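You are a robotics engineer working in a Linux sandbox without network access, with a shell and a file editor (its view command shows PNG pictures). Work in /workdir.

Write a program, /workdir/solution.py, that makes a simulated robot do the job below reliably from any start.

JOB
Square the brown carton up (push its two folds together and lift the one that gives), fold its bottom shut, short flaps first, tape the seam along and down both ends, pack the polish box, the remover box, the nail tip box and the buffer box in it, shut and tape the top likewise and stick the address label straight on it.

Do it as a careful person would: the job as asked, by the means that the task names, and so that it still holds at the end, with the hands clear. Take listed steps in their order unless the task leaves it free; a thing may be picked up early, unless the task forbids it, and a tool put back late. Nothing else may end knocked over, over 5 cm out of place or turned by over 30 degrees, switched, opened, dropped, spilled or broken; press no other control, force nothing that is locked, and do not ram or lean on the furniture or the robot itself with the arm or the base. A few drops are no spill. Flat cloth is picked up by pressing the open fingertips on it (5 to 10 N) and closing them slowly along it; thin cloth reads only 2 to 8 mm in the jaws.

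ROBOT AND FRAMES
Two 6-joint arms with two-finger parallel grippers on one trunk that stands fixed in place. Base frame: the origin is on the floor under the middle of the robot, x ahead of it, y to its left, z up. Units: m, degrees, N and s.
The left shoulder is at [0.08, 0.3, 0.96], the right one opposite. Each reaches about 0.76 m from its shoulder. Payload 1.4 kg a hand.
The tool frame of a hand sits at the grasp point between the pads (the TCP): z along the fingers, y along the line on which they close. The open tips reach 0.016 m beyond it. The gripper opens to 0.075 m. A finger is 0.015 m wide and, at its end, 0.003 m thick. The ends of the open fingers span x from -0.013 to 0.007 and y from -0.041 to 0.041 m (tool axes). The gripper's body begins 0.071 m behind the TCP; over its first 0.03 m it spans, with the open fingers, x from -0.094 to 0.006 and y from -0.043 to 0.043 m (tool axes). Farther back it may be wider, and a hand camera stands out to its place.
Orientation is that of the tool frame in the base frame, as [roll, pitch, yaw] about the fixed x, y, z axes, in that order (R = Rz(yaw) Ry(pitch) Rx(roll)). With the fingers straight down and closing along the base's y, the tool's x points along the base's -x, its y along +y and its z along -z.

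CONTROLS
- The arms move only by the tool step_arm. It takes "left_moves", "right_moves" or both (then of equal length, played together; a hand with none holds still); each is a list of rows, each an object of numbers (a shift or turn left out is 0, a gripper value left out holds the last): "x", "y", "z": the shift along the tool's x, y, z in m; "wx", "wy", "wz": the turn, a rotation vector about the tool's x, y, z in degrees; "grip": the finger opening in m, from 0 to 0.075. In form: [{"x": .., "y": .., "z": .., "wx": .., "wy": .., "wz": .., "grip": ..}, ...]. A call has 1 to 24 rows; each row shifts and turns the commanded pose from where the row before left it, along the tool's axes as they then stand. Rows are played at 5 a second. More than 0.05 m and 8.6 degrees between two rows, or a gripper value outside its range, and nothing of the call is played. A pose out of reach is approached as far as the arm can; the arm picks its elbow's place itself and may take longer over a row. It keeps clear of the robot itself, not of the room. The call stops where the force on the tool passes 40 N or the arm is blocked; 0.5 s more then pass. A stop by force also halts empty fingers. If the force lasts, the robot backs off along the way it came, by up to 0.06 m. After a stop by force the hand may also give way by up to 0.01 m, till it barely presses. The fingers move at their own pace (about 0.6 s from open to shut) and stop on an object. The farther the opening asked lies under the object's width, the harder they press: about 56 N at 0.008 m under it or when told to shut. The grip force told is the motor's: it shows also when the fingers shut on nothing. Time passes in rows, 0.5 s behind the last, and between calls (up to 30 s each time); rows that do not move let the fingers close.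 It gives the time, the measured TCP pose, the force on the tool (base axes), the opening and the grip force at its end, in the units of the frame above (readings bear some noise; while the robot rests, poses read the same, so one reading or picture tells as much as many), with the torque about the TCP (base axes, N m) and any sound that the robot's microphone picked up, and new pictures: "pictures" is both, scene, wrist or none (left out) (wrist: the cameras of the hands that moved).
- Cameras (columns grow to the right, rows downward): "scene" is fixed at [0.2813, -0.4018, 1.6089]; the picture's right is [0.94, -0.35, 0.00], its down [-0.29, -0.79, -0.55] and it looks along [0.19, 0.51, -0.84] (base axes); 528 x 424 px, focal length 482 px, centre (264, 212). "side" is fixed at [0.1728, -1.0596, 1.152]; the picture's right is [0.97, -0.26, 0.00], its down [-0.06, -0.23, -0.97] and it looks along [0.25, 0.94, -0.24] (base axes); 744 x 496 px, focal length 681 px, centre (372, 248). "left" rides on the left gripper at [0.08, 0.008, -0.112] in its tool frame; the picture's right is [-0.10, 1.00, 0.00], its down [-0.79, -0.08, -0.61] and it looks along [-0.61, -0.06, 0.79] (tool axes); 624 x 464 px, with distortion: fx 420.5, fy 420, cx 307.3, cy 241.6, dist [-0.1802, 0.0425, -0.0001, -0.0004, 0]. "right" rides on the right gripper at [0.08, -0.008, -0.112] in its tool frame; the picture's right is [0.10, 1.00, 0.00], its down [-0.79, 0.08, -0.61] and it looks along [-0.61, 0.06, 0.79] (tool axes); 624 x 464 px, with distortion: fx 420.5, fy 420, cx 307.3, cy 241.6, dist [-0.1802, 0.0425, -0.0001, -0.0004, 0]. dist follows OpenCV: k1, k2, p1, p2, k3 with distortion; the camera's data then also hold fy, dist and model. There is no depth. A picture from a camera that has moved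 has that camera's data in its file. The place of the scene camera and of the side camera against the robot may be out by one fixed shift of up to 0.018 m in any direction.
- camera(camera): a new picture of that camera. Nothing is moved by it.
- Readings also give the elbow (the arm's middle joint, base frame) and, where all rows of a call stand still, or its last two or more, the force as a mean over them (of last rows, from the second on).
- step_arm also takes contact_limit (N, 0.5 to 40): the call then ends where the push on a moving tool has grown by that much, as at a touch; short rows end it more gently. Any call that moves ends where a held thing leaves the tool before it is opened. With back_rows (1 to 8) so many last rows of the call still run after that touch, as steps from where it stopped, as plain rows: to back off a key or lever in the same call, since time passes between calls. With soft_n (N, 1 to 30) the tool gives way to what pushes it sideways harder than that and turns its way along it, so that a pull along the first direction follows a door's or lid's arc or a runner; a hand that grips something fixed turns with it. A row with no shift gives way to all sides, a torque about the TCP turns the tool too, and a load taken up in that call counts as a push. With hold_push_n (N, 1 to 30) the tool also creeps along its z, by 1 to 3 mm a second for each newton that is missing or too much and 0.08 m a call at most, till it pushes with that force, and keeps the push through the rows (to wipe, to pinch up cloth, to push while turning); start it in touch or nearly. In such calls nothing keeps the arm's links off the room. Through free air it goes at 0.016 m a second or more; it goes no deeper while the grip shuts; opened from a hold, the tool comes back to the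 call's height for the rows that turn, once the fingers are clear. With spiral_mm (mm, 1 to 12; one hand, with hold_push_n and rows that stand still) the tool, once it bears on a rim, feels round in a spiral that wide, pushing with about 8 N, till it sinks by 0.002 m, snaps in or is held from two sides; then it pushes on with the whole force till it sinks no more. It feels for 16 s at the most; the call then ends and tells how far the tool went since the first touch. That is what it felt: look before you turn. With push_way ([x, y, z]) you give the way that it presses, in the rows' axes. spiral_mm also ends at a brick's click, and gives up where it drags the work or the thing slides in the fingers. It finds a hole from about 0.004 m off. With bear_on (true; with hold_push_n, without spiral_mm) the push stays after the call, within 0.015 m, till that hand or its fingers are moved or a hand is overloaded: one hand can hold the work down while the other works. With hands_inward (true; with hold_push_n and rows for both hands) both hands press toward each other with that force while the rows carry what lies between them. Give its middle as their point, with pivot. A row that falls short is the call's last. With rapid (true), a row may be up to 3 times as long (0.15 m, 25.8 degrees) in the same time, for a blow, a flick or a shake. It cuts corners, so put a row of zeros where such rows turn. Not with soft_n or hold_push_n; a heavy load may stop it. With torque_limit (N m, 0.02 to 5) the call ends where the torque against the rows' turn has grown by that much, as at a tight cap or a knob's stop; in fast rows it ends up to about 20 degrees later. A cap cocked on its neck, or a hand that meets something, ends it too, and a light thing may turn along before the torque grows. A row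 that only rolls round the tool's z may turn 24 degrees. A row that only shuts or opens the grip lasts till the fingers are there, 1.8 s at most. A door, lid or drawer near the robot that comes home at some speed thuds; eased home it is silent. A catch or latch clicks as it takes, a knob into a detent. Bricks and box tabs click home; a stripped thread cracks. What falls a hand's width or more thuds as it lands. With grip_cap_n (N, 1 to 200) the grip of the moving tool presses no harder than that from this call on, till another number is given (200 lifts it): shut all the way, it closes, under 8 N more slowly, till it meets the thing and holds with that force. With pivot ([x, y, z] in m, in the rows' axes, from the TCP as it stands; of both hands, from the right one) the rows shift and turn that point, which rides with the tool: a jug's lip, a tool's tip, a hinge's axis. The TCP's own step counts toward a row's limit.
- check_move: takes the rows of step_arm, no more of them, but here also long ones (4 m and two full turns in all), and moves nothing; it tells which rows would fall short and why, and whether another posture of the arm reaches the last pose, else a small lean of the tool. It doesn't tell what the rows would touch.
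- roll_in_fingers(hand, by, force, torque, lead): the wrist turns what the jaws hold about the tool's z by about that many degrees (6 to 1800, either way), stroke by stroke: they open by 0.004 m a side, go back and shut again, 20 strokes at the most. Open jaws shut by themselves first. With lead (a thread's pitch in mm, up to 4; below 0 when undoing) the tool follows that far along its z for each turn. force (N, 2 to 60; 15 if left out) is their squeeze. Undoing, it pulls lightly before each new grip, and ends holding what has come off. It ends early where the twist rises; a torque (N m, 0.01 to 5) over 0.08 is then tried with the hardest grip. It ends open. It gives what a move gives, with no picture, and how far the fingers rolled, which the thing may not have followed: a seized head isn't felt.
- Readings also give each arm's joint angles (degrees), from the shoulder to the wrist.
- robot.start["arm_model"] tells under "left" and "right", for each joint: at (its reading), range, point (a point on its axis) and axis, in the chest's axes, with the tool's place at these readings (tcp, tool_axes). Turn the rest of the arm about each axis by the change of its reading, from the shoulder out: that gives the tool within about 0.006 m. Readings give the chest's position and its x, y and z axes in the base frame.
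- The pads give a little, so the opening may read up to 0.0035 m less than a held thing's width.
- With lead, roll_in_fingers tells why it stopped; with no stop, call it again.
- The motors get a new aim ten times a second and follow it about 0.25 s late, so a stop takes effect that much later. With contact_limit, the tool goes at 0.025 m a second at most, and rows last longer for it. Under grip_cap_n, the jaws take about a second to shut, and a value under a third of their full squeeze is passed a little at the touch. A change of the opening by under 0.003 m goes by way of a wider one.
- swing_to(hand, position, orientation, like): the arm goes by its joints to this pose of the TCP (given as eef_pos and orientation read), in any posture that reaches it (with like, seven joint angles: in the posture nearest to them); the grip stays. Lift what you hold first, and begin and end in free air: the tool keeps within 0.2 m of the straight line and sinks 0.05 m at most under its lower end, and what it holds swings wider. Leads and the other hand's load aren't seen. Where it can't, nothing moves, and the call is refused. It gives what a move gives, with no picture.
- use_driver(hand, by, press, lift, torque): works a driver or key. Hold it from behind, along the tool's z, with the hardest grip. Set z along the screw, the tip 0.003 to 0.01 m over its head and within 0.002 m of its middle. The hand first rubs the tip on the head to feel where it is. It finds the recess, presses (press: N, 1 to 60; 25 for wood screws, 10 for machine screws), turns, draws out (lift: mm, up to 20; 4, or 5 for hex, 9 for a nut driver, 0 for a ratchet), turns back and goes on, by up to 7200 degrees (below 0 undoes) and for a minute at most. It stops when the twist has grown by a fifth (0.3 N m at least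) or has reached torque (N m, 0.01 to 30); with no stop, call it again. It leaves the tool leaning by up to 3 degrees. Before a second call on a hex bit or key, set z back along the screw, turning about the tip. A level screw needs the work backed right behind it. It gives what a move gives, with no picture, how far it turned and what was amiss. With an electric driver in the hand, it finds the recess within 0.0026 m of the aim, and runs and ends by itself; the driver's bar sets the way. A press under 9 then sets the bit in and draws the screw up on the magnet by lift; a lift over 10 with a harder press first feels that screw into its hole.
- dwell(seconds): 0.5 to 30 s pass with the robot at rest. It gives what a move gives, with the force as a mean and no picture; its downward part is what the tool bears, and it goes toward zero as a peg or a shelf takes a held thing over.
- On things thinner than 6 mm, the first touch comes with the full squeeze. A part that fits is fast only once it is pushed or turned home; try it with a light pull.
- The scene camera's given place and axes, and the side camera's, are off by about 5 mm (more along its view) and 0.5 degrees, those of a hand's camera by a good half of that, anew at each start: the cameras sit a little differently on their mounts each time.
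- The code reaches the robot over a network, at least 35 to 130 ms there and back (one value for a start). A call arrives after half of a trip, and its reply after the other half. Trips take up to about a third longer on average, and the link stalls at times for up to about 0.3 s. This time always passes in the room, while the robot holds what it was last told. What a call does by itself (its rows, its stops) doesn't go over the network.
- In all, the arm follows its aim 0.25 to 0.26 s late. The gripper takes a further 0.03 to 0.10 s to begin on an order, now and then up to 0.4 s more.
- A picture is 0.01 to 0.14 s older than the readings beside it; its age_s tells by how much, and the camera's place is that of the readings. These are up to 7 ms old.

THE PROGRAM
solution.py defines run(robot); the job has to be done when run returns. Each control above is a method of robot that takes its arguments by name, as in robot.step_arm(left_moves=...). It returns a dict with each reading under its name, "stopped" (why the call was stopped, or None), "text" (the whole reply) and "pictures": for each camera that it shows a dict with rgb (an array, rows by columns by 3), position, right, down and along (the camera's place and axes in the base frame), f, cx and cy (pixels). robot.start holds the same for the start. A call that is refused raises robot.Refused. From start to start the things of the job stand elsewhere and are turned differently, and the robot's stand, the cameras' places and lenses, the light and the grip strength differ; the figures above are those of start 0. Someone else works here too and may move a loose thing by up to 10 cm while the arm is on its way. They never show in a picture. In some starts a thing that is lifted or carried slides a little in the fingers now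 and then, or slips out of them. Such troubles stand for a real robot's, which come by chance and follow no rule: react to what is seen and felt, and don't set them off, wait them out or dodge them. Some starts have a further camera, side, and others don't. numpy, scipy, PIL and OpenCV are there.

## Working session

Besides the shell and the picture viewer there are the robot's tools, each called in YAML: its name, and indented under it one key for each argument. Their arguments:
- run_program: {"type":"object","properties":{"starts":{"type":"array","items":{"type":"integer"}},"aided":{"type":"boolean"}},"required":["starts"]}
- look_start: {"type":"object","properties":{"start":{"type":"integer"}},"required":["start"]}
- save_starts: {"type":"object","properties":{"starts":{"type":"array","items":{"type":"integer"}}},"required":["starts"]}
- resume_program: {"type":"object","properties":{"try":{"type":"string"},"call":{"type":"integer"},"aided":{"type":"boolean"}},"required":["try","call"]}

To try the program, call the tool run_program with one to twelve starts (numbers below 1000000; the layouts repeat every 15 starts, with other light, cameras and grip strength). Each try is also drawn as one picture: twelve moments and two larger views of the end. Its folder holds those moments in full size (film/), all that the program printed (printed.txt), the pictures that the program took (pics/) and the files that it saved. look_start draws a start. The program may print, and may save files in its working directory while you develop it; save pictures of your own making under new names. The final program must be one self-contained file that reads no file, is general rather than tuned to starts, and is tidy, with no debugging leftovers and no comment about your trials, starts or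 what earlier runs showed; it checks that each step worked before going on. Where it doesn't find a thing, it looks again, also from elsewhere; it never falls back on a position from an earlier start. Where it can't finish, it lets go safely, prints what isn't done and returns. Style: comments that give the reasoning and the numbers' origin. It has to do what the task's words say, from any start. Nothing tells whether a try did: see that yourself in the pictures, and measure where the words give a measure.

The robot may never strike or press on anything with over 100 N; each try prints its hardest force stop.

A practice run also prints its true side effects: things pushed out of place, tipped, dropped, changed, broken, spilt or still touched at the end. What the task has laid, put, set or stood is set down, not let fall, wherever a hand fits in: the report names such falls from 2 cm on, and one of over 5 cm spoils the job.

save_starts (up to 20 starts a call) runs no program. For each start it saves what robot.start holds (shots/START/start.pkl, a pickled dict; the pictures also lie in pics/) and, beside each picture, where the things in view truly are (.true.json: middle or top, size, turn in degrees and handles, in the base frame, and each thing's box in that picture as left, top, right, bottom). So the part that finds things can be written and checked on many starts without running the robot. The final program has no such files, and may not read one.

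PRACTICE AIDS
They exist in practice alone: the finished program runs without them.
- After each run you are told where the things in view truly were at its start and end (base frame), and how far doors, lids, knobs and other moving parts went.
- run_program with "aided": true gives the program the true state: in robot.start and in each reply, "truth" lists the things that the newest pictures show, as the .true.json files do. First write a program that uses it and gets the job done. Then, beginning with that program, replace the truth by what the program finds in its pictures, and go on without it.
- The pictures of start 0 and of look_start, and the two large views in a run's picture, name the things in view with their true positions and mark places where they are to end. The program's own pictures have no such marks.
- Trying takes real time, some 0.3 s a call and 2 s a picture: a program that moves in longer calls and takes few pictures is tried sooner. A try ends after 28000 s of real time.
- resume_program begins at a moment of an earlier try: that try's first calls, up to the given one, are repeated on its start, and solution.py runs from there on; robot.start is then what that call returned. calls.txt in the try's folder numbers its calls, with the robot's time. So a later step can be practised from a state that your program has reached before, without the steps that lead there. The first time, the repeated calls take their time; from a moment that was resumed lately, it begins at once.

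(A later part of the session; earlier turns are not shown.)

```bash
cd /workdir && ls src dev runs | head -100 && wc -l src/*.py && cat dev/hook.py && cat dev/build.py
```

```text
dev:
all.py
base.py
bot0.py
bot1.py
build.py
cal.py
cam.py
col.py
colours.py
crop.py
e1.py
e10.py
e11.py
e12.py
e13.py
e14.py
e15.py
e16.py
e2.py
e3.py
e4.py
e5.py
e6.py
e7.py
e8.py
e9.py
ed.py
fit0.py
gun.py
hook.py
last.sh
lay.py
ld.py
lg.sh
mk.sh
mont.py
new.sh
off.py
st.py
tr.py
x1.py
x2.py

runs:
002_start0
003_start0
004_start0
005_start0
006_start0
007_start0
008_start0
009_start0
010_start0
011_start0
012_start0
013_start0
014_start0
015_start0
016_start0
017_start0
018_start0
019_start0
020_start0
021_start0
022_start0
023_start0
024_start0
025_start0
026_start0
027_start0
028_start0
029_start0
030_start0
031_start0
032_start0
033_start0
034_start0
035_start0
036_start0
037_start0
038_start0
039_start0
040_start0
041_start0
042_start0
043_start0
043_start11
043_start4
044_start4
045_start1
045_start4
045_start6
046_start4
047_start4
048_start1
048_start3
048_start4
049_start3
050_start1
  242 src/a_geometry.py
  112 src/b_arms.py
  305 src/c_vision.py
  335 src/d_bench.py
  272 src/e_square.py
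  130 src/f_close.py
  221 src/g_tape.py
  116 src/h_pack.py
    4 src/z_run.py
 1737 total

# ======================= development harness =======================
import pickle, base64, sys, time, traceback, zlib
np.set_printoptions(precision=3, suppress=True, linewidth=200)
LOG = open("log.txt", "w")
def log(*a): print(*a, file=LOG); LOG.flush()
def where():
    f = sys._getframe(1); out = []
    while f:
        if isinstance(f.f_locals.get("self"), Bench) and f.f_code.co_name[0] != "<" and not f.f_code.co_name.startswith("_"): out.append("%s:%d" % (f.f_code.co_name, f.f_lineno))
        f = f.f_back
    return "<".join(out[:2])
class Spy:
    def __init__(s, robot):
        s.robot, s.start, s.Refused, s.n, s.truth, s.t = robot, robot.start, robot.Refused, 0, {}, 0
        s.note(robot.start)
    def note(s, r):
        s.t = r.get("time", s.t)
        for t in r.get("truth") or []: s.truth[t["name"]] = dict(t, n=s.n)
    def carton(s):
        model = {"left wall": (0, .107, 0), "right wall": (0, -.107, 0), "back wall": (0, 0, .077), "": (0, 0, -.077)}
        piv = {"%s %s flap" % (a, e): (k * x, y, z) for e, k in (("top", 1), ("bottom", -1)) for a, x, y, z in (("left", .0445, .107, 0), ("right", .0445, -.107, 0), ("front", .048, 0, -.077), ("back", .048, 0, .077))}
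        A, B, txt = [], [], []
        fresh = {n[13:]: t for n, t in s.truth.items() if n.startswith("brown carton") and t["n"] >= s.moved}
        w = [t["now"] if "back" not in n else 180 - t["now"] for n, t in fresh.items() if n.endswith("wall")]
        if w: s.w = w[0]
        for n, t in sorted(fresh.items(), key=lambda kv: kv[0].split()[::-1]):
            if n in model: A.append(model[n]); B.append(t["centre"])
            if n in piv: A.append(piv[n]); B.append(t["pivot"]); txt.append("%s%s%.0f" % (n[0], n.split()[1][0].upper(), t["now"]))
        if len(A) < 3: return None, " ".join(txt)
        A, B = np.array(A), np.array(B); A = np.column_stack([A[:, 0], A[:, 1] - A[:, 2] * cos(s.w) * .974, A[:, 2] * sin(s.w)])
        import warnings; warnings.simplefilter("ignore")
        R = Rotation.align_vectors(B - B.mean(0), A - A.mean(0))[0].as_matrix(); K = pose(B.mean(0) - R @ A.mean(0), R)
        return K, "C%s y%.0f p%.0f r%.0f w%.0f %s" % (K[:3, 3], atan(-K[0, 1], K[1, 1]), atan(-K[2, 0], K[2, 2]), math.degrees(math.asin(K[2, 1])), s.w, " ".join(txt))
    moved, w = 0, 2
    def gun(s, job, stance):
        rim = job.carton.rim; G = job.arms.at("right") @ inv(job.hold); want = apply(inv(rim) @ stance["right"] @ inv(job.hold), ROLLER); g = s.truth["red tape gun"]
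        h = vec(*g["handles"][0])
        a, b, K = apply(inv(G), h), apply(inv(G), g["centre"]) - (.094, .017, 0), s.carton()[0]
        log("   roller off", np.int32(1000 * (apply(inv(rim) @ G, ROLLER) - want)), "true", None if K is None else np.int32(1000 * (apply(inv(rim) @ G, ROLLER + a + 2.5 * (b - a) * (0, 1, 1)) - want - apply(inv(job.carton.frame), K[:3, 3]))), "" if g["n"] == s.n else "stale")
    def step_arm(s, **k):
        r = s.robot.step_arm(**k); s.n += 1; s.moved = s.n; s.note(r); a = s.job.arms; a.reply = r; txt = ""
        for h in SIDE:
            if h + "_moves" in k: txt += " %s%s e%s F%s w%.0f" % (h[0].upper(), a.tip(h, pose()), np.int32(np.round((a.read(h) - a.aim[h])[:3, 3] * 1000)), np.int32(np.round(r[h + "_ft_force"])), r[h + "_gripper_width"] * 1000)
        c = s.carton()[1]; same = c == getattr(s, "last", ""); s.last = c
        log(re.sub(r"\[ +", "[", re.sub(r"\b0\.", ".", re.sub(" +", " ", "#%d t%.0f %s%s %s %s %s" % (s.n, s.t, where(), txt, "" if same else "| " + c, "STOP " + r["stopped"][:90] if r["stopped"] else "", " ".join(l[:130] for l in r["text"].split("\n") if re.search("out of reach|sound|heard|thud|click", l[:60])))))))
        for name, cam in SNAP:
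            if name in where() and cam in s.job.eyes.mount: s.camera(camera=cam)
        return r
    def camera(s, **k):
        r = s.robot.camera(**k); s.n += 1; s.note(r); return r
    def __getattr__(s, name):
        def call(**k):
            r = getattr(s.robot, name)(**k); s.n += 1; s.note(r); return r
        return call
_fit, _search, _view = Fit.__init__, search, Eyes.view
def _fit2(self, views, colour, model, guess, spread):
    t0 = time.process_time(); _fit(self, views, colour, model, guess, spread); SPY.fits = SPY.__dict__.get("fits", 0) + 1
    name = {"red": "red tape gun", "white": "address label", **{c: n for n, (c, _) in BOXES.items()}}.get(colour); t = SPY.truth.get(name, {})
    log("   fit%d %s %s m%.2f %s %.1fs true %s" % (SPY.fits, where(), colour, self.match, " ".join(("%.3f" if abs(sp) < .2 else "%.1f") % v for v, sp in zip(self.values, spread) if sp), time.process_time() - t0,
        SPY.carton()[1] if colour == "card" else (t.get("handles", [t.get("centre")])[0], t.get("yaw"))))
    ims = []
    for v in views:
        im = v.rgb[..., ::-1].copy(); im[v.clear < .5, 0] = 120
        cv2.drawContours(im, cv2.findContours(np.uint8(v.colour(colour)[0] > .5), 1, 1)[0], -1, (0, 255, 0), 1)
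        for part in model(self.values): cv2.polylines(im, [cv2.convexHull(np.int32(v.pixels(part) * 16))], True, (0, 0, 255), 1, cv2.LINE_AA, 4)
        ims.append(cv2.resize(im, (im.shape[1] * 424 // im.shape[0], 424), interpolation=cv2.INTER_AREA))
    cv2.imwrite("fit%03d.jpg" % SPY.fits, np.hstack(ims))
    pickle.dump(dict(views=[v.name for v in views], colour=colour, guess=guess, spread=spread, values=self.values), open("fit%03d.pkl" % SPY.fits, "wb"))
def _view2(self, camera):
    v = _view(self, camera); v.name = "view%03d_%s.pkl" % (SPY.n, camera)
    pickle.dump(dict(jpg=cv2.imencode(".png", v.rgb)[1], T=v.T, focal=v.focal, centre=v.centre, clear=np.packbits(v.clear > .5), white=self.white[camera], truth=SPY.truth, K=SPY.carton()[0], at={h: self.arms.at(h) for h in SIDE}), open(v.name, "wb"))
    return v
def search(cost, *ranges):
    t0 = time.process_time(); p = _search(cost, *ranges); c = cost(*p)
    if c > .3 or "look_at" not in where(): log("   search %s %s cost %.2f%s %.1fs" % (where(), " ".join("%.3g" % v for v in p), c, " !!" * int(c > 1.5), time.process_time() - t0))
    return p
Fit.__init__, Eyes.view = _fit2, _view2
Trouble.__init__ = lambda s, why: log("TROUBLE", where(), why[:100])
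def run(robot):
    global SPY
    SPY = Spy(robot)
    if STATE:
        job, SPY.n, SPY.truth, SPY.w = pickle.loads(zlib.decompress(base64.b64decode(STATE))); d = job; job = Job.__new__(Job); job.__dict__.update(d)
        for k, cls in (("arms", Arms), ("eyes", Eyes)): o = cls.__new__(cls); o.__dict__.update(d[k]); o.robot = SPY; setattr(job, k, o)
        fresh = Job(SPY if "pictures" in robot.start and robot.start["pictures"] else SPY)
        for a, b in ((job, fresh), (job.arms, fresh.arms)): a.__dict__ = {**b.__dict__, **a.__dict__}
        job.eyes.arms = job.arms; job.carton = Carton(*d["carton"][0], lying=d["carton"][1])
    else: job = Job(SPY)
    SPY.job = job
    try:
        for step in STEPS:
            log("== %s (call %d)" % (step, SPY.n)); exec(step if "(" in step else "job.%s()" % step, globals(), dict(job=job))
            d = dict(job.__dict__, carton=(job.carton.values, job.carton.lying))
            for k in ("arms", "eyes"): d[k] = {a: b for a, b in d[k].__dict__.items() if a not in ("robot", "arms")}
            d["arms"]["reply"] = {k: v for k, v in job.arms.reply.items() if k not in ("pictures", "truth", "text")}
            open("state_%s.txt" % re.sub(r"\W", "", step), "w").write("%d\n%s" % (SPY.n, base64.b64encode(zlib.compress(pickle.dumps((d, SPY.n, SPY.truth, SPY.w)))).decode()))
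    except Exception as e:
        log(traceback.format_exc()[-700:]); print("FAILED", step, repr(e)[:100])
    print(SPY.carton()[1])
#!/usr/bin/env python3
"""build.py 'step;step' [state file] [snap=name:cam,..] [extra=file]  |  build.py final"""
import sys,glob,py_compile
src="".join(open(f).read() for f in sorted(glob.glob('/workdir/src/*.py')))
if sys.argv[1]!='final':
    state,snap,extra=None,[],''
    for a in sys.argv[2:]:
        if a.startswith('snap='): snap=[tuple(x.split(':')) for x in a[5:].split(',')]
        elif a.startswith('extra='): extra=open(a[6:]).read()
        else: n,state=open(a).read().split('\n'); print('resume at call',n)
    src+=open('/workdir/dev/hook.py').read()+extra+"\nSTEPS=%r\nSNAP=%r\nSTATE=%r\n"%(sys.argv[1].split(';'),snap,state)
open('/workdir/solution.py','w').write(src); py_compile.compile('/workdir/solution.py',doraise=True)
```

```bash
cd /workdir && cat src/a_geometry.py src/b_arms.py
```

```text
import math
import re

import cv2
import numpy as np
from scipy.optimize import least_squares
from scipy.spatial.transform import Rotation

# ---------------------------------------------------------------------------------------------
# Geometry. Lengths are in m, angles in degrees, forces in N; a pose is a 4 x 4 matrix.
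# ---------------------------------------------------------------------------------------------

X, Y, UP = np.eye(3)
TABLE = 0.74  # height of the table top


def vec(*values):
    return np.array(values, float)


def unit(v):
    return np.asarray(v, float) / np.linalg.norm(v)


def sin(angle):
    return math.sin(math.radians(angle))


def cos(angle):
    return math.cos(math.radians(angle))


def atan(y, x):
    return math.degrees(math.atan2(y, x))


def wrap(angle, period=360.0):
    return (angle + period / 2) % period - period / 2


def turn(axis, angle):
    """Rotation matrix about a unit axis."""
    x, y, z = axis
    cross = np.array([[0, -z, y], [z, 0, -x], [-y, x, 0]])
    return np.eye(3) + sin(angle) * cross + (1 - cos(angle)) * cross @ cross


def pose(place=(0, 0, 0), axes=None):
    T = np.eye(4)
    T[:3, 3] = place
    if axes is not None:
        T[:3, :3] = axes
    return T


def level(x, y, yaw, z=TABLE):
    """Pose of something that stands level at height z."""
    return pose((x, y, z), turn(UP, yaw))


def yaw_of(T):
    return atan(T[1, 0], T[0, 0])


def inv(T):
    return pose(-T[:3, :3].T @ T[:3, 3], T[:3, :3].T)


def apply(T, points):
    return np.asarray(points, float) @ T[:3, :3].T + T[:3, 3]


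def shifted(T, shift):
    return pose(T[:3, 3] + shift, T[:3, :3])


def twist(A, B):
    """Rotation vector that takes pose A to pose B, in A's axes."""
    return Rotation.from_matrix(A[:3, :3].T @ B[:3, :3]).as_rotvec(degrees=True)


def spin(rotation_vector):
    return Rotation.from_rotvec(rotation_vector, degrees=True).as_matrix()


def distance(A, B):
    return float(np.linalg.norm(A[:3, 3] - B[:3, 3]))


def blend(A, B, share):
    return pose(A[:3, 3] + share * (B[:3, 3] - A[:3, 3]), A[:3, :3] @ spin(share * twist(A, B)))


def cuboid(x0, x1, y0, y1, z0, z1):
    """The eight corners of a block; corners 4, 2 and 1 lie along its edges from corner 0."""
    return np.array([(x, y, z) for x in (x0, x1) for y in (y0, y1) for z in (z0, z1)], float)


def drum(x, y, radius, z0, z1):
    """Points round both rims of an upright cylinder."""
    return np.array([(x + radius * cos(a), y + radius * sin(a), z)
                     for a in range(0, 360, 20) for z in (z0, z1)])


def balls_of(points, radius=0.0):
    return np.column_stack([points, np.full(len(points), radius)])


class Blocks:
    """A set of cuboids that balls (x, y, z, radius) can be measured against all at once."""

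    def __init__(self, cuboids):
        corners = np.array(cuboids)
        edges = corners[:, (4, 2, 1)] - corners[:, :1]
        self.middle = corners.mean(axis=1, keepdims=True)
        self.half = np.linalg.norm(edges, axis=2)[:, None] / 2
        self.axes = edges.transpose(0, 2, 1) / (2 * self.half)

    def gap(self, balls):
        out = np.abs((balls[:, :3] - self.middle) @ self.axes) - self.half
        return float((np.linalg.norm(np.maximum(out, 0), axis=2)
                      + np.minimum(out.max(axis=2), 0) - balls[:, 3]).min())


def apart(A, B):
    """Least gap between two sets of balls."""
    a, b = A[:, :3], B[:, :3]
    squared = (a * a).sum(axis=1)[:, None] + (b * b).sum(axis=1) - 2 * a @ b.T
    return float((np.sqrt(np.abs(squared)) - A[:, 3:] - B[:, 3]).min())


def search(cost, *ranges):
    """The cheapest parameters within ranges of (preferred, low, high).

    Random trials, first anywhere, close in on the best; straying from the preferred values costs a little.
    """
    wish, low, high = np.array(ranges, float).T
    span = np.maximum(high - low, 1e-9)
    chance = np.random.default_rng(0)
    best, least = wish, cost(*wish)
    for width in np.geomspace(1.5, 0.02, 90 * len(wish) if least > 1e-6 else 0):
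        step = chance.normal(size=len(wish)) * (chance.random(len(wish)) < 0.7)
        trial = chance.uniform(low, high) if width > 0.5 else np.clip(best + width * span * step, low, high)
        price = cost(*trial) + 0.5 * (((trial - wish) / span) ** 2).sum()
        if price < least:
            best, least = trial, price
    return best


# ---------------------------------------------------------------------------------------------
# The arms. Link lengths and joint ranges are those of robot.start["arm_model"].
# ---------------------------------------------------------------------------------------------

SIDE = {"left": 1.0, "right": -1.0}
SHOULDER = {hand: vec(0.06, 0.3 * s, 0.96) for hand, s in SIDE.items()}  # on the first joint's axis
UPPER_ARM, FOREARM, WRIST_LINK, FOREARM_KINK = 0.264, 0.2523, 0.074, 13.75
FULL_STRETCH = 0.5151  # shoulder to wrist with the elbow at 21.5 degrees
WRIST = vec(-0.044, 0.0, -0.1662)  # where the last two axes meet, in the tool frame
TIP = vec(0.0, 0.0, 0.016)  # the middle of the fingers' ends
APEX = vec(0.007, 0.0, 0.016)  # their corner on the camera's side
LOWEST = vec(-148, -88, 20, -88, 2, -118)  # the elbow is kept short of straight
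HIGHEST = vec(173, 118, 175, 88, 178, 118)
STIFFNESS = vec(330, 330, 330, 14.3, 14.3, 11.5)  # N m per radian that a joint lags its aim
PARKED = vec(-10, -10, 85, 70, 90, 0)  # joints that put the hand high up beside the work

# Cross-sections of a finger from tip to carriage: tool z, tool x of its sloping edge, thickness.
# Its other edge is straight, at tool x = 0.007.
FINGER = ((0.016, -0.008, 0.003), (-0.018, -0.036, 0.007), (-0.04, -0.057, 0.015),
          (-0.065, -0.094, 0.021), (-0.082, -0.094, 0.021))
FINGER_POINTS = np.array([(x, y, z) for z, edge, thick in FINGER
                          for x in (0.007, edge / 2, edge) for y in (0, thick)])
GRIPPER_BODY = cuboid(-0.094, 0.006, -0.043, 0.043, -0.101, -0.068)
# Balls round the gripper's motor, the camera's stalk and the camera.
HAND_BALLS = np.array([(-0.044, 0, -0.115, 0.034), (-0.044, 0, -0.14, 0.033), (-0.044, 0, -0.166, 0.035),
                       (0.01, 0, -0.13, 0.007), (0.035, 0, -0.129, 0.007), (0.06, 0, -0.127, 0.007),
                       (0.093, 0, -0.125, 0.018)])
# The robot's own platform and the pole behind it.
STAND = [cuboid(-0.2, 0.167, -0.48, 0.48, 0.81, 0.872), cuboid(-0.1, 0.0, -0.05, 0.05, 0.8, 2.0)]


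def hand_axes(heading, dip, roll=0.0):
    """Tool axes with the fingers along a heading, dip below level; unrolled, the camera is below."""
    return turn(UP, heading) @ turn(Y, 90 + dip) @ turn(UP, roll)


def tip_pose(place, axes, point=TIP):
    """Tool pose that puts a point of the tool, by default the fingertips, at a place."""
    return pose(np.asarray(place, float) - axes @ point, axes)


def joints_for(hand, T):
    """Joint angles for a tool pose. Beyond reach the elbow angle goes on falling, 1 degree a mm."""
    s = SIDE[hand]
    wrist = apply(T, WRIST) - SHOULDER[hand]
    azimuth = atan(wrist[1], wrist[0])
    x, _, z = T[:3, :3].T @ turn(UP, azimuth)  # the tool's axes in the arm's upright plane
    dip, side = atan(-z[2], z[0]), atan(z[1], math.hypot(z[0], z[2]))
    out = math.hypot(wrist[0], wrist[1]) - 0.02 - WRIST_LINK * cos(dip)
    up = wrist[2] + WRIST_LINK * sin(dip)
    stretch = math.hypot(out, up)
    reached = min(max(stretch, 0.03), FULL_STRETCH)
    bend = math.degrees(math.acos((reached ** 2 - UPPER_ARM ** 2 - FOREARM ** 2) / (2 * UPPER_ARM * FOREARM)))
    shoulder = atan(out, up) - atan(FOREARM * sin(bend), UPPER_ARM + FOREARM * cos(bend))
    elbow = bend + FOREARM_KINK
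    roll = atan(x[1] / max(cos(side), 1e-6), -sin(dip) * x[0] - cos(dip) * x[2])
    return vec(-s * azimuth, shoulder, elbow - 1000 * max(0.0, stretch - reached),
               wrap(dip + 90 - shoulder - elbow), 90 + s * side, -s * roll)


def chain(hand, q):
    """The tool pose for joint angles, with a point on each joint's axis and its direction."""
    s = SIDE[hand]
    T, points, axes = pose(SHOULDER[hand]), [], []
    for shift, axis, angle in (((0, 0, 0), -s * UP, q[0]), ((0.02, 0, 0), Y, q[1]),
                               ((0, 0, UPPER_ARM), Y, q[2] - FOREARM_KINK),
                               ((0, 0, FOREARM), Y, q[3] + FOREARM_KINK),
                               ((0, 0, WRIST_LINK), -s * X, q[4] - 90), ((0, 0, 0), -s * UP, q[5])):
        T = T @ pose(shift, turn(axis, angle))
        points.append(T[:3, 3])
        axes.append(T[:3, :3] @ axis)
    return T @ pose(-WRIST), np.array(points), np.array(axes)


def give(hand, q, force, point):
    """Degrees by which each soft joint lags its aim while a point of the tool exerts a force."""
    T, points, axes = chain(hand, q)
    return np.degrees((axes * np.cross(apply(T, point) - points, force)).sum(axis=1) / STIFFNESS)


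def hand_parts(T, opening):
    """The two fingers and the gripper's body, each as points whose hull it is."""
    fingers = [(FINGER_POINTS + Y * opening / 2) * (1, s, 1) for s in (1, -1)]
    return [apply(T, part) for part in fingers + [GRIPPER_BODY]]


def arm_balls(hand, q):
    """Balls round all that lies behind the gripper's body, up to the shoulder."""
    T, p, axes = chain(hand, q)
    wrist_motor = p[4] - 0.06 * np.cross(axes[3], (p[4] - p[3]) / WRIST_LINK)
    links = [a + share * (b - a) for a, b in ((p[1], p[2]), (p[2], p[3])) for share in (0.2, 0.4, 0.6, 0.8)]
    return np.vstack([np.column_stack([apply(T, HAND_BALLS[:, :3]), HAND_BALLS[:, 3]]),
                      balls_of([wrist_motor, p[3]], 0.041), balls_of(links, 0.036), balls_of([p[2]], 0.05)])


def pushing(hand, T, force, point=TIP):
    """The aim beyond T with which the soft arm, held up at T, exerts a force there."""
    q = np.clip(joints_for(hand, T), LOWEST, HIGHEST)
    return chain(hand, q + give(hand, q, force, point))[0]


class Trouble(Exception):
    """A step did not work."""


class Arms:
    """Moves the hands. A stance is a dict of true tool poses by hand; a hand left out holds still."""

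    def __init__(self, robot):
        self.robot, self.reply = robot, robot.start
        self.offset = {hand: np.zeros(6) for hand in SIDE}  # true less read joint angles
        self.aim = {hand: self.read(hand) for hand in SIDE}  # rows count from the last aim
        self.rips = 0  # how often tape was heard coming off its roll
        self.load = {}  # by hand: points round what it holds, their weight and where that acts

    def read(self, hand):
        axes = Rotation.from_euler("xyz", self.reply[hand + "_orientation"], degrees=True)
        return pose(self.reply[hand + "_eef_pos"], axes.as_matrix())

    def joints(self, hand):
        return joints_for(hand, self.read(hand)) + self.offset[hand]

    def at(self, hand):
        return chain(hand, self.joints(hand))[0]

    def tip(self, hand, frame):
        return apply(inv(frame) @ self.at(hand), TIP)

    def opening(self, hand):
        return self.reply[hand + "_gripper_width"]

    def order(self, hand, T):
        """The aim, as the robot reads poses, that brings the tool truly to T or as near as it can.

        An aim beyond reach would be cut short unseen, and later rows would count from elsewhere.
        """
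        q = np.clip(joints_for(hand, T), LOWEST, HIGHEST)
        if hand in self.load:
            _, weight, middle = self.load[hand]
            q = q + give(hand, q, weight * UP, middle)
        return chain(hand, np.clip(q - self.offset[hand], LOWEST + 2, HIGHEST - 2))[0]

    def move(self, *stances, speed=0.06, rest=0, grip=None):
        """Go straight from stance to stance, set the openings in grip and rest for some rows."""
        last = {hand: self.aim[hand] for stance in (*stances, grip or {}) for hand in stance}
        aims = []
        for stance in stances:
            goal = {**last, **{hand: self.order(hand, T) for hand, T in stance.items()}}
            aims += self.between(last, goal, speed)
            last = goal
        aims += [last] * rest
        while aims:
            aims = self.between({hand: self.aim[hand] for hand in last}, aims[0], 0.25) + aims[1:]
            aims = aims[self.play(aims[:24], grip or {}):]

    def settle(self, stance):
        """A free hand that rests far off its aim has lost count of that aim: count anew from where it is."""
        for hand, T in stance.items():
            aim = self.order(hand, self.at(hand))
            if distance(aim, self.aim[hand]) > (0.02 if hand in self.load else 0.006):
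                self.aim[hand] = aim
                self.move({hand: T}, rest=1)

    @staticmethod
    def between(start, goal, speed):
        """One aim a row, at five rows a second and within a row's limits."""
        shift, angle = min(speed / 5, 0.049), min(2 + 30 * speed, 8.5)
        count = max(math.ceil(max(distance(start[hand], T) / shift,
                                  np.linalg.norm(twist(start[hand], T)) / angle, 1) - 1e-6)
                    for hand, T in goal.items())
        return [{hand: blend(start[hand], T, i / count) for hand, T in goal.items()}
                for i in range(1, count + 1)]

    def play(self, aims, grip):
        """Play one call's worth of aims; gives how many of them are done with."""
        moves = {}
        for hand in aims[0]:
            rows = []
            for aim in aims:
                step = [*(inv(self.aim[hand]) @ aim[hand])[:3, 3], *twist(self.aim[hand], aim[hand])]
                rows.append({key: round(float(value), 6)
                             for key, value in zip(("x", "y", "z", "wx", "wy", "wz"), step)})
                self.aim[hand] = aim[hand]
            if hand in grip:
                rows[0]["grip"] = float(grip[hand])
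            moves[hand + "_moves"] = rows
        self.reply = self.robot.step_arm(**moves)
        self.rips += len(re.findall(r"\brip\b", self.reply["text"]))
        why = self.reply["stopped"]
        for hand in aims[0]:
            if why:  # a stop resets the aim
                self.aim[hand] = self.read(hand)
            elif hand + " hand out of reach" in self.reply["text"]:  # the aim stayed behind
                self.aim[hand] = self.order(hand, self.at(hand))
        if not why:
            return len(aims)
        row = re.search(r"row (\d+)", why)
        if "held thing left" in why and row:
            return int(row.group(1))  # a flap that slides off a finger; real loads are checked later
        raise Trouble(why)

    def shut(self, *hands, force=200):
        """Shut the fingers with at most that force; gives the opening that the first hand comes to."""
        self.reply = self.robot.step_arm(grip_cap_n=force, **{hand + "_moves": [{"grip": 0.0}] * 4 for hand in hands})
        return self.opening(hands[0])
```

```bash
cd /workdir && cat src/c_vision.py
```

```text
# ---------------------------------------------------------------------------------------------
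# Seeing. Things are told by colour and placed by fitting a model's outline to that colour.
# ---------------------------------------------------------------------------------------------

# Hue, its half range, and the saturations between which a pixel comes to count, once white is white.
COLOURS = {"pink": (-12, 21, 0.1, 0.22), "red": (4, 13, 0.25, 0.55), "yellow": (54, 9, 0.35, 0.55),
           "green": (134, 28, 0.08, 0.2), "teal": (181, 15, 0.3, 0.55), "purple": (270, 26, 0.12, 0.34),
           "card": (36, 10, 0.14, 0.34), "tape": (33, 7, 0.45, 0.6)}
EYE = vec(0.08, 0.0, -0.112)  # a hand's camera in its tool frame


def ramp(value, start, end):
    return np.clip((value - start) / (end - start), 0, 1)


def white_in(rgb):
    """The colour of the bright, nearly grey pixels: table and walls."""
    pixels = cv2.blur(rgb, (5, 5)).reshape(-1, 3)[::5].astype(float)
    pale = pixels[(pixels.max(axis=1) < 250) & (pixels.min(axis=1) > 0.6 * pixels.max(axis=1))]
    return np.median(pale[pale.sum(axis=1) >= np.percentile(pale.sum(axis=1), 70)], axis=0)


class View:
    """An undistorted picture, its camera's pose T, and which of its pixels the robot leaves clear."""

    def __init__(self, picture, T, white):
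        self.T = T
        self.focal = vec(picture["f"], picture.get("fy", picture["f"]))
        self.centre = vec(picture["cx"], picture["cy"])
        lens = np.vstack([np.column_stack([np.diag(self.focal), self.centre]), UP])
        self.rgb = cv2.undistort(np.asarray(picture["rgb"]), lens, vec(*picture.get("dist", [0] * 5)))
        even = cv2.GaussianBlur(np.float32(self.rgb / white), (0, 0), 0.8)
        self.hue, self.saturation, self.value = cv2.split(cv2.cvtColor(even, cv2.COLOR_RGB2HSV))
        self.clear = np.ones_like(self.value)

    def pixels(self, points):
        local = apply(inv(self.T), points)
        return local[..., :2] / np.maximum(local[..., 2:], 0.005) * self.focal + self.centre

    def sample(self, image, points):
        """The image's values at a grid of points; 0 outside the picture."""
        return cv2.remap(image, np.float32(self.pixels(points)), None, cv2.INTER_LINEAR)

    def draw(self, parts, corner=(0, 0), zoom=1.0, size=None):
        """The silhouette of convex parts, in the whole picture or in a zoomed window on it."""
        canvas = np.zeros(size[::-1] if size else self.value.shape, np.uint8)
        for part in parts:
            outline = np.int32(np.round((self.pixels(part) - corner) * zoom * 16))
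            cv2.fillConvexPoly(canvas, cv2.convexHull(outline), 1, cv2.LINE_8, 4)
        return np.float32(canvas)

    def hide(self, parts, margin):
        """Leave out the pixels that show these parts, or anything within a margin of them."""
        rim = drum(0, 0, 1, 0, 0)[::4] @ self.T[:3, :3].T
        self.clear *= 1 - self.draw([(part[:, None] + room * rim).reshape(-1, 3)
                                     for part, room in zip(parts, np.broadcast_to(margin, len(parts)))
                                     if apply(inv(self.T), part)[:, 2].max() > 0.02])

    def colour(self, name):
        """For each pixel, how much it has a colour, and how much it counts."""
        if name == "white":  # the label, whose print is closed over
            paper = ramp(self.value, 0.45, 0.7) * ramp(self.saturation, 0.24, 0.16)
            return self.filled(paper), self.clear
        hue, spread, faint, full = COLOURS[name]
        has = (ramp(np.abs(wrap(self.hue - hue)), spread + 2, spread - 2)
               * ramp(self.saturation, faint, full) * (self.value > 0.1))
        if name == "green":  # the board, with all that stands on it
            solid = cv2.morphologyEx(np.uint8(has * self.clear > 0.5), cv2.MORPH_OPEN, np.ones((2, 2)))
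            _, patches = cv2.connectedComponents(cv2.dilate(solid, np.ones((9, 9))))
            largest = np.bincount(patches.ravel(), solid.ravel()).argmax()
            points = cv2.findNonZero(solid * (patches == largest))
            return (has if points is None else cv2.fillConvexPoly(0 * has, cv2.convexHull(points), 1)), self.clear
        if name not in ("card", "tape"):
            return (has if name == "red" else self.filled(has)), self.clear
        # Shaded card grows yellower as it grows richer; tape and the gun's board stay redder.
        cardlike = ramp(self.hue - 16 * self.saturation, 23.5, 25.5)
        if name == "tape":
            return has * (1 - cardlike), self.clear
        taped = has * (1 - cardlike) * (self.saturation > 0.55)
        dark = (self.value < 0.33) & (cv2.blur(has * cardlike, (9, 9)) < 0.8)  # may well be in front of it
        return has * cardlike, self.clear * (1 - cv2.dilate(np.uint8(dark), np.ones((3, 3)))) * (1 - taped)

    @staticmethod
    def filled(has):
        """The same patches without the holes that print leaves in them."""
        solid = cv2.morphologyEx(np.uint8(has > 0.5), cv2.MORPH_CLOSE, np.ones((5, 5)))
        outlines = cv2.findContours(solid, cv2.RETR_EXTERNAL, cv2.CHAIN_APPROX_SIMPLE)[0]
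        return np.maximum(has, cv2.erode(cv2.drawContours(solid, outlines, -1, 1, -1), np.ones((3, 3))))


def locate(views, colour, size, near, reach, yaws):
    """The level rectangle of a size that best shows a colour within reach of a point, or None."""
    colours = [view.colour(colour) for view in views]
    cell = max(min(size) / 12, reach / 70)
    steps = np.arange(-reach - max(size), reach + max(size), cell)
    grid = np.stack([*np.meshgrid(steps, steps), np.zeros((len(steps),) * 2)], axis=2)
    best, most = None, 0.25  # what is seen to match must outweigh what doesn't by this share
    for yaw in yaws:
        points = apply(level(near[0], near[1], yaw, near[2]), grid)
        votes = sum(view.sample((2 * has - 1) * counts, points) for view, (has, counts) in zip(views, colours))
        voters = sum(view.sample(counts, points) for view, (_, counts) in zip(views, colours))
        score = cv2.blur(votes / np.maximum(voters, 1), (round(size[0] / cell), round(size[1] / cell)))
        score = cv2.GaussianBlur(score, (0, 0), 1) * (np.linalg.norm(grid, axis=2) < reach)
        if score.max() > most:
            x, y, z = points.reshape(-1, 3)[score.argmax()]
            best, most = level(x, y, yaw, z), score.max()
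    return best


def fingertip_in(views, expected):
    """The direction in which a hand's camera sees the top of its dark, shut fingers, over a changing ground."""
    view = views[-1]
    left, top = np.int32(view.pixels(expected)) - 35
    patch = np.median([each.value[top:top + 70, left:left + 70] for each in views], axis=0)
    dark = cv2.connectedComponents(np.uint8(patch < (np.median(patch[0]) + patch.min()) / 2))[1]
    rows, columns = np.nonzero(dark == dark[-1, patch[-1].argmin()])
    return (vec(left + columns[rows < rows.min() + 3].mean(), top + rows.min() - 0.5) - view.centre) / view.focal


class Window:
    """The part of a view round a model, scaled so that the model is about 220 pixels across."""

    def __init__(self, view, colour, parts):
        pixels = np.clip(view.pixels(np.vstack(parts)), 0, view.value.shape[::-1])
        extent = np.ptp(pixels, axis=0)
        self.view, self.zoom = view, min(220 / max(extent.max(), 1), 3.0)
        self.corner = pixels.min(axis=0) - 50 / self.zoom
        self.size = tuple(int(n) // 12 * 12 for n in extent * self.zoom + 110)
        cut = self.zoom * np.column_stack([np.eye(2), -self.corner])
        self.has, self.counts = (cv2.warpAffine(image, cut, self.size) for image in view.colour(colour))

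    def draw(self, parts):
        return self.view.draw(parts, self.corner, self.zoom, self.size)

    def misfit(self, parts, blur):
        """The blurred difference, weighted so that 30 pixels of outline are one measurement."""
        shrink = blur // 2
        small = cv2.resize(self.counts * (self.draw(parts) - self.has), None,
                           fx=1 / shrink, fy=1 / shrink, interpolation=cv2.INTER_AREA)
        return cv2.GaussianBlur(small, (0, 0), blur / shrink).ravel() * shrink / math.sqrt(4 * blur)


class Fit:
    """The values for which model(values), a list of convex parts, best covers a colour.

    Gauss-Newton on silhouettes from blurred to sharp; spread is how far each value may be from its
    guess. match is 1 where the colour ends just at the outline and 0 where it has nothing to do with it.
    """

    def __init__(self, views, colour, model, guess, spread):
        guess = np.asarray(guess, float)
        free = np.diag(np.asarray(spread, float))[np.asarray(spread) > 0]
        x = np.zeros(len(free))
        for blur in (24, 12, 6, 4, 2):
            if blur > 6:
                windows = [Window(view, colour, model(guess + x @ free)) for view in views]
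            for _ in range(3):
                values = guess + x @ free
                parts = model(values)
                size = np.ptp(np.vstack(parts), axis=0).max()
                slopes = []
                for way in free:  # differences over a step that moves the model by about half the blur
                    moved = 100 * np.abs(np.vstack(model(values + way / 100)) - np.vstack(parts)).max()
                    step = (blur + 2) * size / 500 / moved
                    ahead, behind = model(values + step * way), model(values - step * way)
                    slopes.append(np.concatenate([window.misfit(ahead, blur) - window.misfit(behind, blur)
                                                  for window in windows]) / (2 * step))
                slopes = np.array(slopes)
                information = slopes @ slopes.T + np.eye(len(x))
                misfit = np.concatenate([window.misfit(parts, blur) for window in windows])
                x -= np.linalg.solve(information, slopes @ misfit + x)
        self.values = guess + x @ free
        self.covariance = free.T @ np.linalg.inv(information) @ free
        bands = np.zeros((2, 2))  # coloured and counted pixels just inside and just outside the outline
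        for window in windows:
            shape = window.draw(model(self.values))
            for sums, change in zip(bands, (cv2.erode, cv2.dilate)):
                band = np.abs(change(shape, np.ones((11, 11))) - change(shape, np.ones((25, 25)))) * window.counts
                sums += (band * window.has).sum(), band.sum()
        inside, outside = bands[:, 0] / np.maximum(bands[:, 1], 300)
        self.match = inside - outside


class Eyes:
    """Takes views with the cameras' poses corrected and the arms masked out."""

    def __init__(self, robot, arms):
        self.robot, self.arms = robot, arms
        pictures = robot.start["pictures"]
        self.white = {camera: white_in(np.asarray(picture["rgb"])) for camera, picture in pictures.items()}
        self.fixed = [camera for camera in pictures if camera not in SIDE]
        self.mount = {}  # a hand camera's pose in its tool frame, a fixed one's in the base frame
        for camera, picture in pictures.items():
            axes = np.column_stack([picture["right"], picture["down"], picture["along"]])
            T = pose(picture["position"], Rotation.from_matrix(axes).as_matrix())
            self.mount[camera] = inv(arms.read(camera)) @ T if camera in SIDE else T

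    def view(self, camera):
        arms = self.arms
        T = arms.at(camera) @ self.mount[camera] if camera in SIDE else self.mount[camera]
        view = View(self.robot.camera(camera=camera)["pictures"][camera], T, self.white[camera])
        for hand in SIDE:
            view.hide(hand_parts(arms.at(hand), arms.opening(hand)), 0.003 if hand == camera else 0.01)
            if hand != camera:
                balls = arm_balls(hand, arms.joints(hand))
                view.hide(balls[:, None, :3], balls[:, 3] + 0.015)
        return view

    def views(self, *cameras):
        return [self.view(camera) for camera in cameras]


# ---------------------------------------------------------------------------------------------
# The things of the job, with their measured sizes.
# ---------------------------------------------------------------------------------------------

LENGTH, WIDTH, HEIGHT = 0.21, 0.15, 0.096  # the carton, between its creases
FLAP, CARD = 0.075, 0.0035
END, BROAD = LENGTH / 2 + CARD, WIDTH / 2 + CARD  # from its middle to the outside of its walls
NEAR, LEFT, FAR, RIGHT = range(4)
BOARD = TABLE + 0.006  # top of the two work boards
GREEN_BOARD = cuboid(-0.17, 0.17, -0.115, 0.115, -0.006, 0.006)
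BOXES = {"polish box": ("pink", (0.098, 0.05, 0.034)), "remover box": ("teal", (0.096, 0.038, 0.038)),
         "nail tip box": ("purple", (0.078, 0.048, 0.022)), "buffer box": ("yellow", (0.076, 0.05, 0.027))}

# The label's frame is at its middle, with x from its free end into the feeder that it lies on.
LABEL = cuboid(-0.045, 0.045, -0.03, 0.03, 0.0, 0.0005)
FEEDER = cuboid(-0.021, 0.097, -0.06, 0.06, -0.075, 0.0)
LABEL_ON_BOARD = vec(0.068, -0.019, 0.081)

# The gun lies on its side. Its frame is in the middle of its handle, x toward the roller, z up.
HANDLE = cuboid(-0.06, 0.06, -0.011, 0.011, -0.017, 0.017)
HUB = drum(0.142, 0.029, 0.036, 0.024, 0.027)
ROLL = drum(0.142, 0.029, 0.052, -0.024, 0.024)
ROLLER, ROLLER_RADIUS = vec(0.235, -0.032, 0.0), 0.012
LEAD = np.vstack([drum(*ROLLER[:2], ROLLER_RADIUS, -0.024, 0.024), ROLL[4:6]])  # tape from roll to roller
GUN_HALF = 0.029  # half its thickness
NOSE = ROLLER + (ROLLER_RADIUS, 0, -GUN_HALF)  # what stays on the board when the handle is lifted
GUN_POINTS = np.vstack([HANDLE, ROLL, drum(*ROLLER[:2], ROLLER_RADIUS, -GUN_HALF, GUN_HALF)[::3],
                        [(x, -0.2 * x, -GUN_HALF) for x in (0.07, 0.11, 0.15, 0.19)]])
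GUN_WEIGHT, GUN_MIDDLE = 4.7, vec(0.11, 0.015, 0.0)
GUN_BOARD = cuboid(-0.06, 0.28, -0.068, 0.092, -GUN_HALF - 0.05, -GUN_HALF)


def box_shape(name):
    """A box's corners, from its middle."""
    return cuboid(-0.5, 0.5, -0.5, 0.5, -0.5, 0.5) * BOXES[name][1]


class Carton:
    """The carton's place and shape.

    Its frame is at its middle, with y along its length and z toward its upper flaps. When it lies,
    those point toward the robot. corner is the angle between its walls: 90 when it is square.
    Flaps are listed near, left, far, right; at 0 they are open in line with their walls, at 90 shut.
    """

    def __init__(self, x, y, yaw, corner, *flaps, lying=False):
        self.values = vec(x, y, yaw, corner, *(flaps or [0] * 8))
        self.lying, self.corner = lying, corner
        self.upper, self.lower = self.values[4:8], self.values[8:]
        self.spot = level(x, y, yaw)
        if lying:
            self.frame = self.spot @ pose((0, 0, CARD + WIDTH / 2 * sin(corner)), turn(Y, -90))
        else:  # on its lower flaps if they are open
            self.frame = self.spot @ pose((0, 0, HEIGHT / 2 + (CARD if min(self.lower) > 60 else FLAP)))
        self.rim = self.frame @ pose((0, 0, HEIGHT / 2))

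    def at(self, spot):
        return Carton(*spot[:2, 3], yaw_of(spot), *self.values[3:], lying=self.lying)

    def tipped(self):
        """The carton after a quarter turn away from the robot."""
        flaps = self.values[4:] if self.lying else self.values[4:][[6, 5, 4, 7, 2, 1, 0, 3]]
        return Carton(*self.values[:3], 90, *flaps, lying=not self.lying)

    def with_flaps(self, near, left, far, right):
        return Carton(*self.values[:3], 90, near, left, far, right, *self.lower)

    def wall(self, side):
        """A pose in the middle of a wall's inner face, with x outward; half the wall's length and height."""
        across = WIDTH / 2 * vec(sin(self.corner), -cos(self.corner), 0)
        middle, outward = ((-across, 180), (Y * LENGTH / 2, self.corner),
                           (across, 0), (-Y * LENGTH / 2, self.corner + 180))[side]
        # The short flaps hinge one thickness lower, to lie under the long ones.
        half, high = (WIDTH / 2, HEIGHT / 2 - CARD) if side % 2 else (LENGTH / 2, HEIGHT / 2)
        return self.frame @ pose(middle, turn(UP, outward)), half, high

    def flap(self, side, angle=None):
        """A pose in the middle of an upper flap's crease, with x outward and z along the flap."""
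        wall, _, high = self.wall(side)
        return wall @ pose((0, 0, high), turn(Y, -(self.upper[side] if angle is None else angle)))

    def parts(self):
        """Its four walls and eight flaps as cuboids."""
        parts = []
        for side in range(4):
            wall, half, high = self.wall(side)
            parts.append(apply(wall, cuboid(0, CARD, -half, half, -high, high)))
            for s, angle in ((1, self.upper[side]), (-1, self.lower[side])):
                hinge = wall @ pose((0, 0, s * high), turn(Y, -s * angle))
                parts.append(apply(hinge, cuboid(0, CARD, 0.002 - half, half - 0.002, 0, s * FLAP)))
        return parts
```

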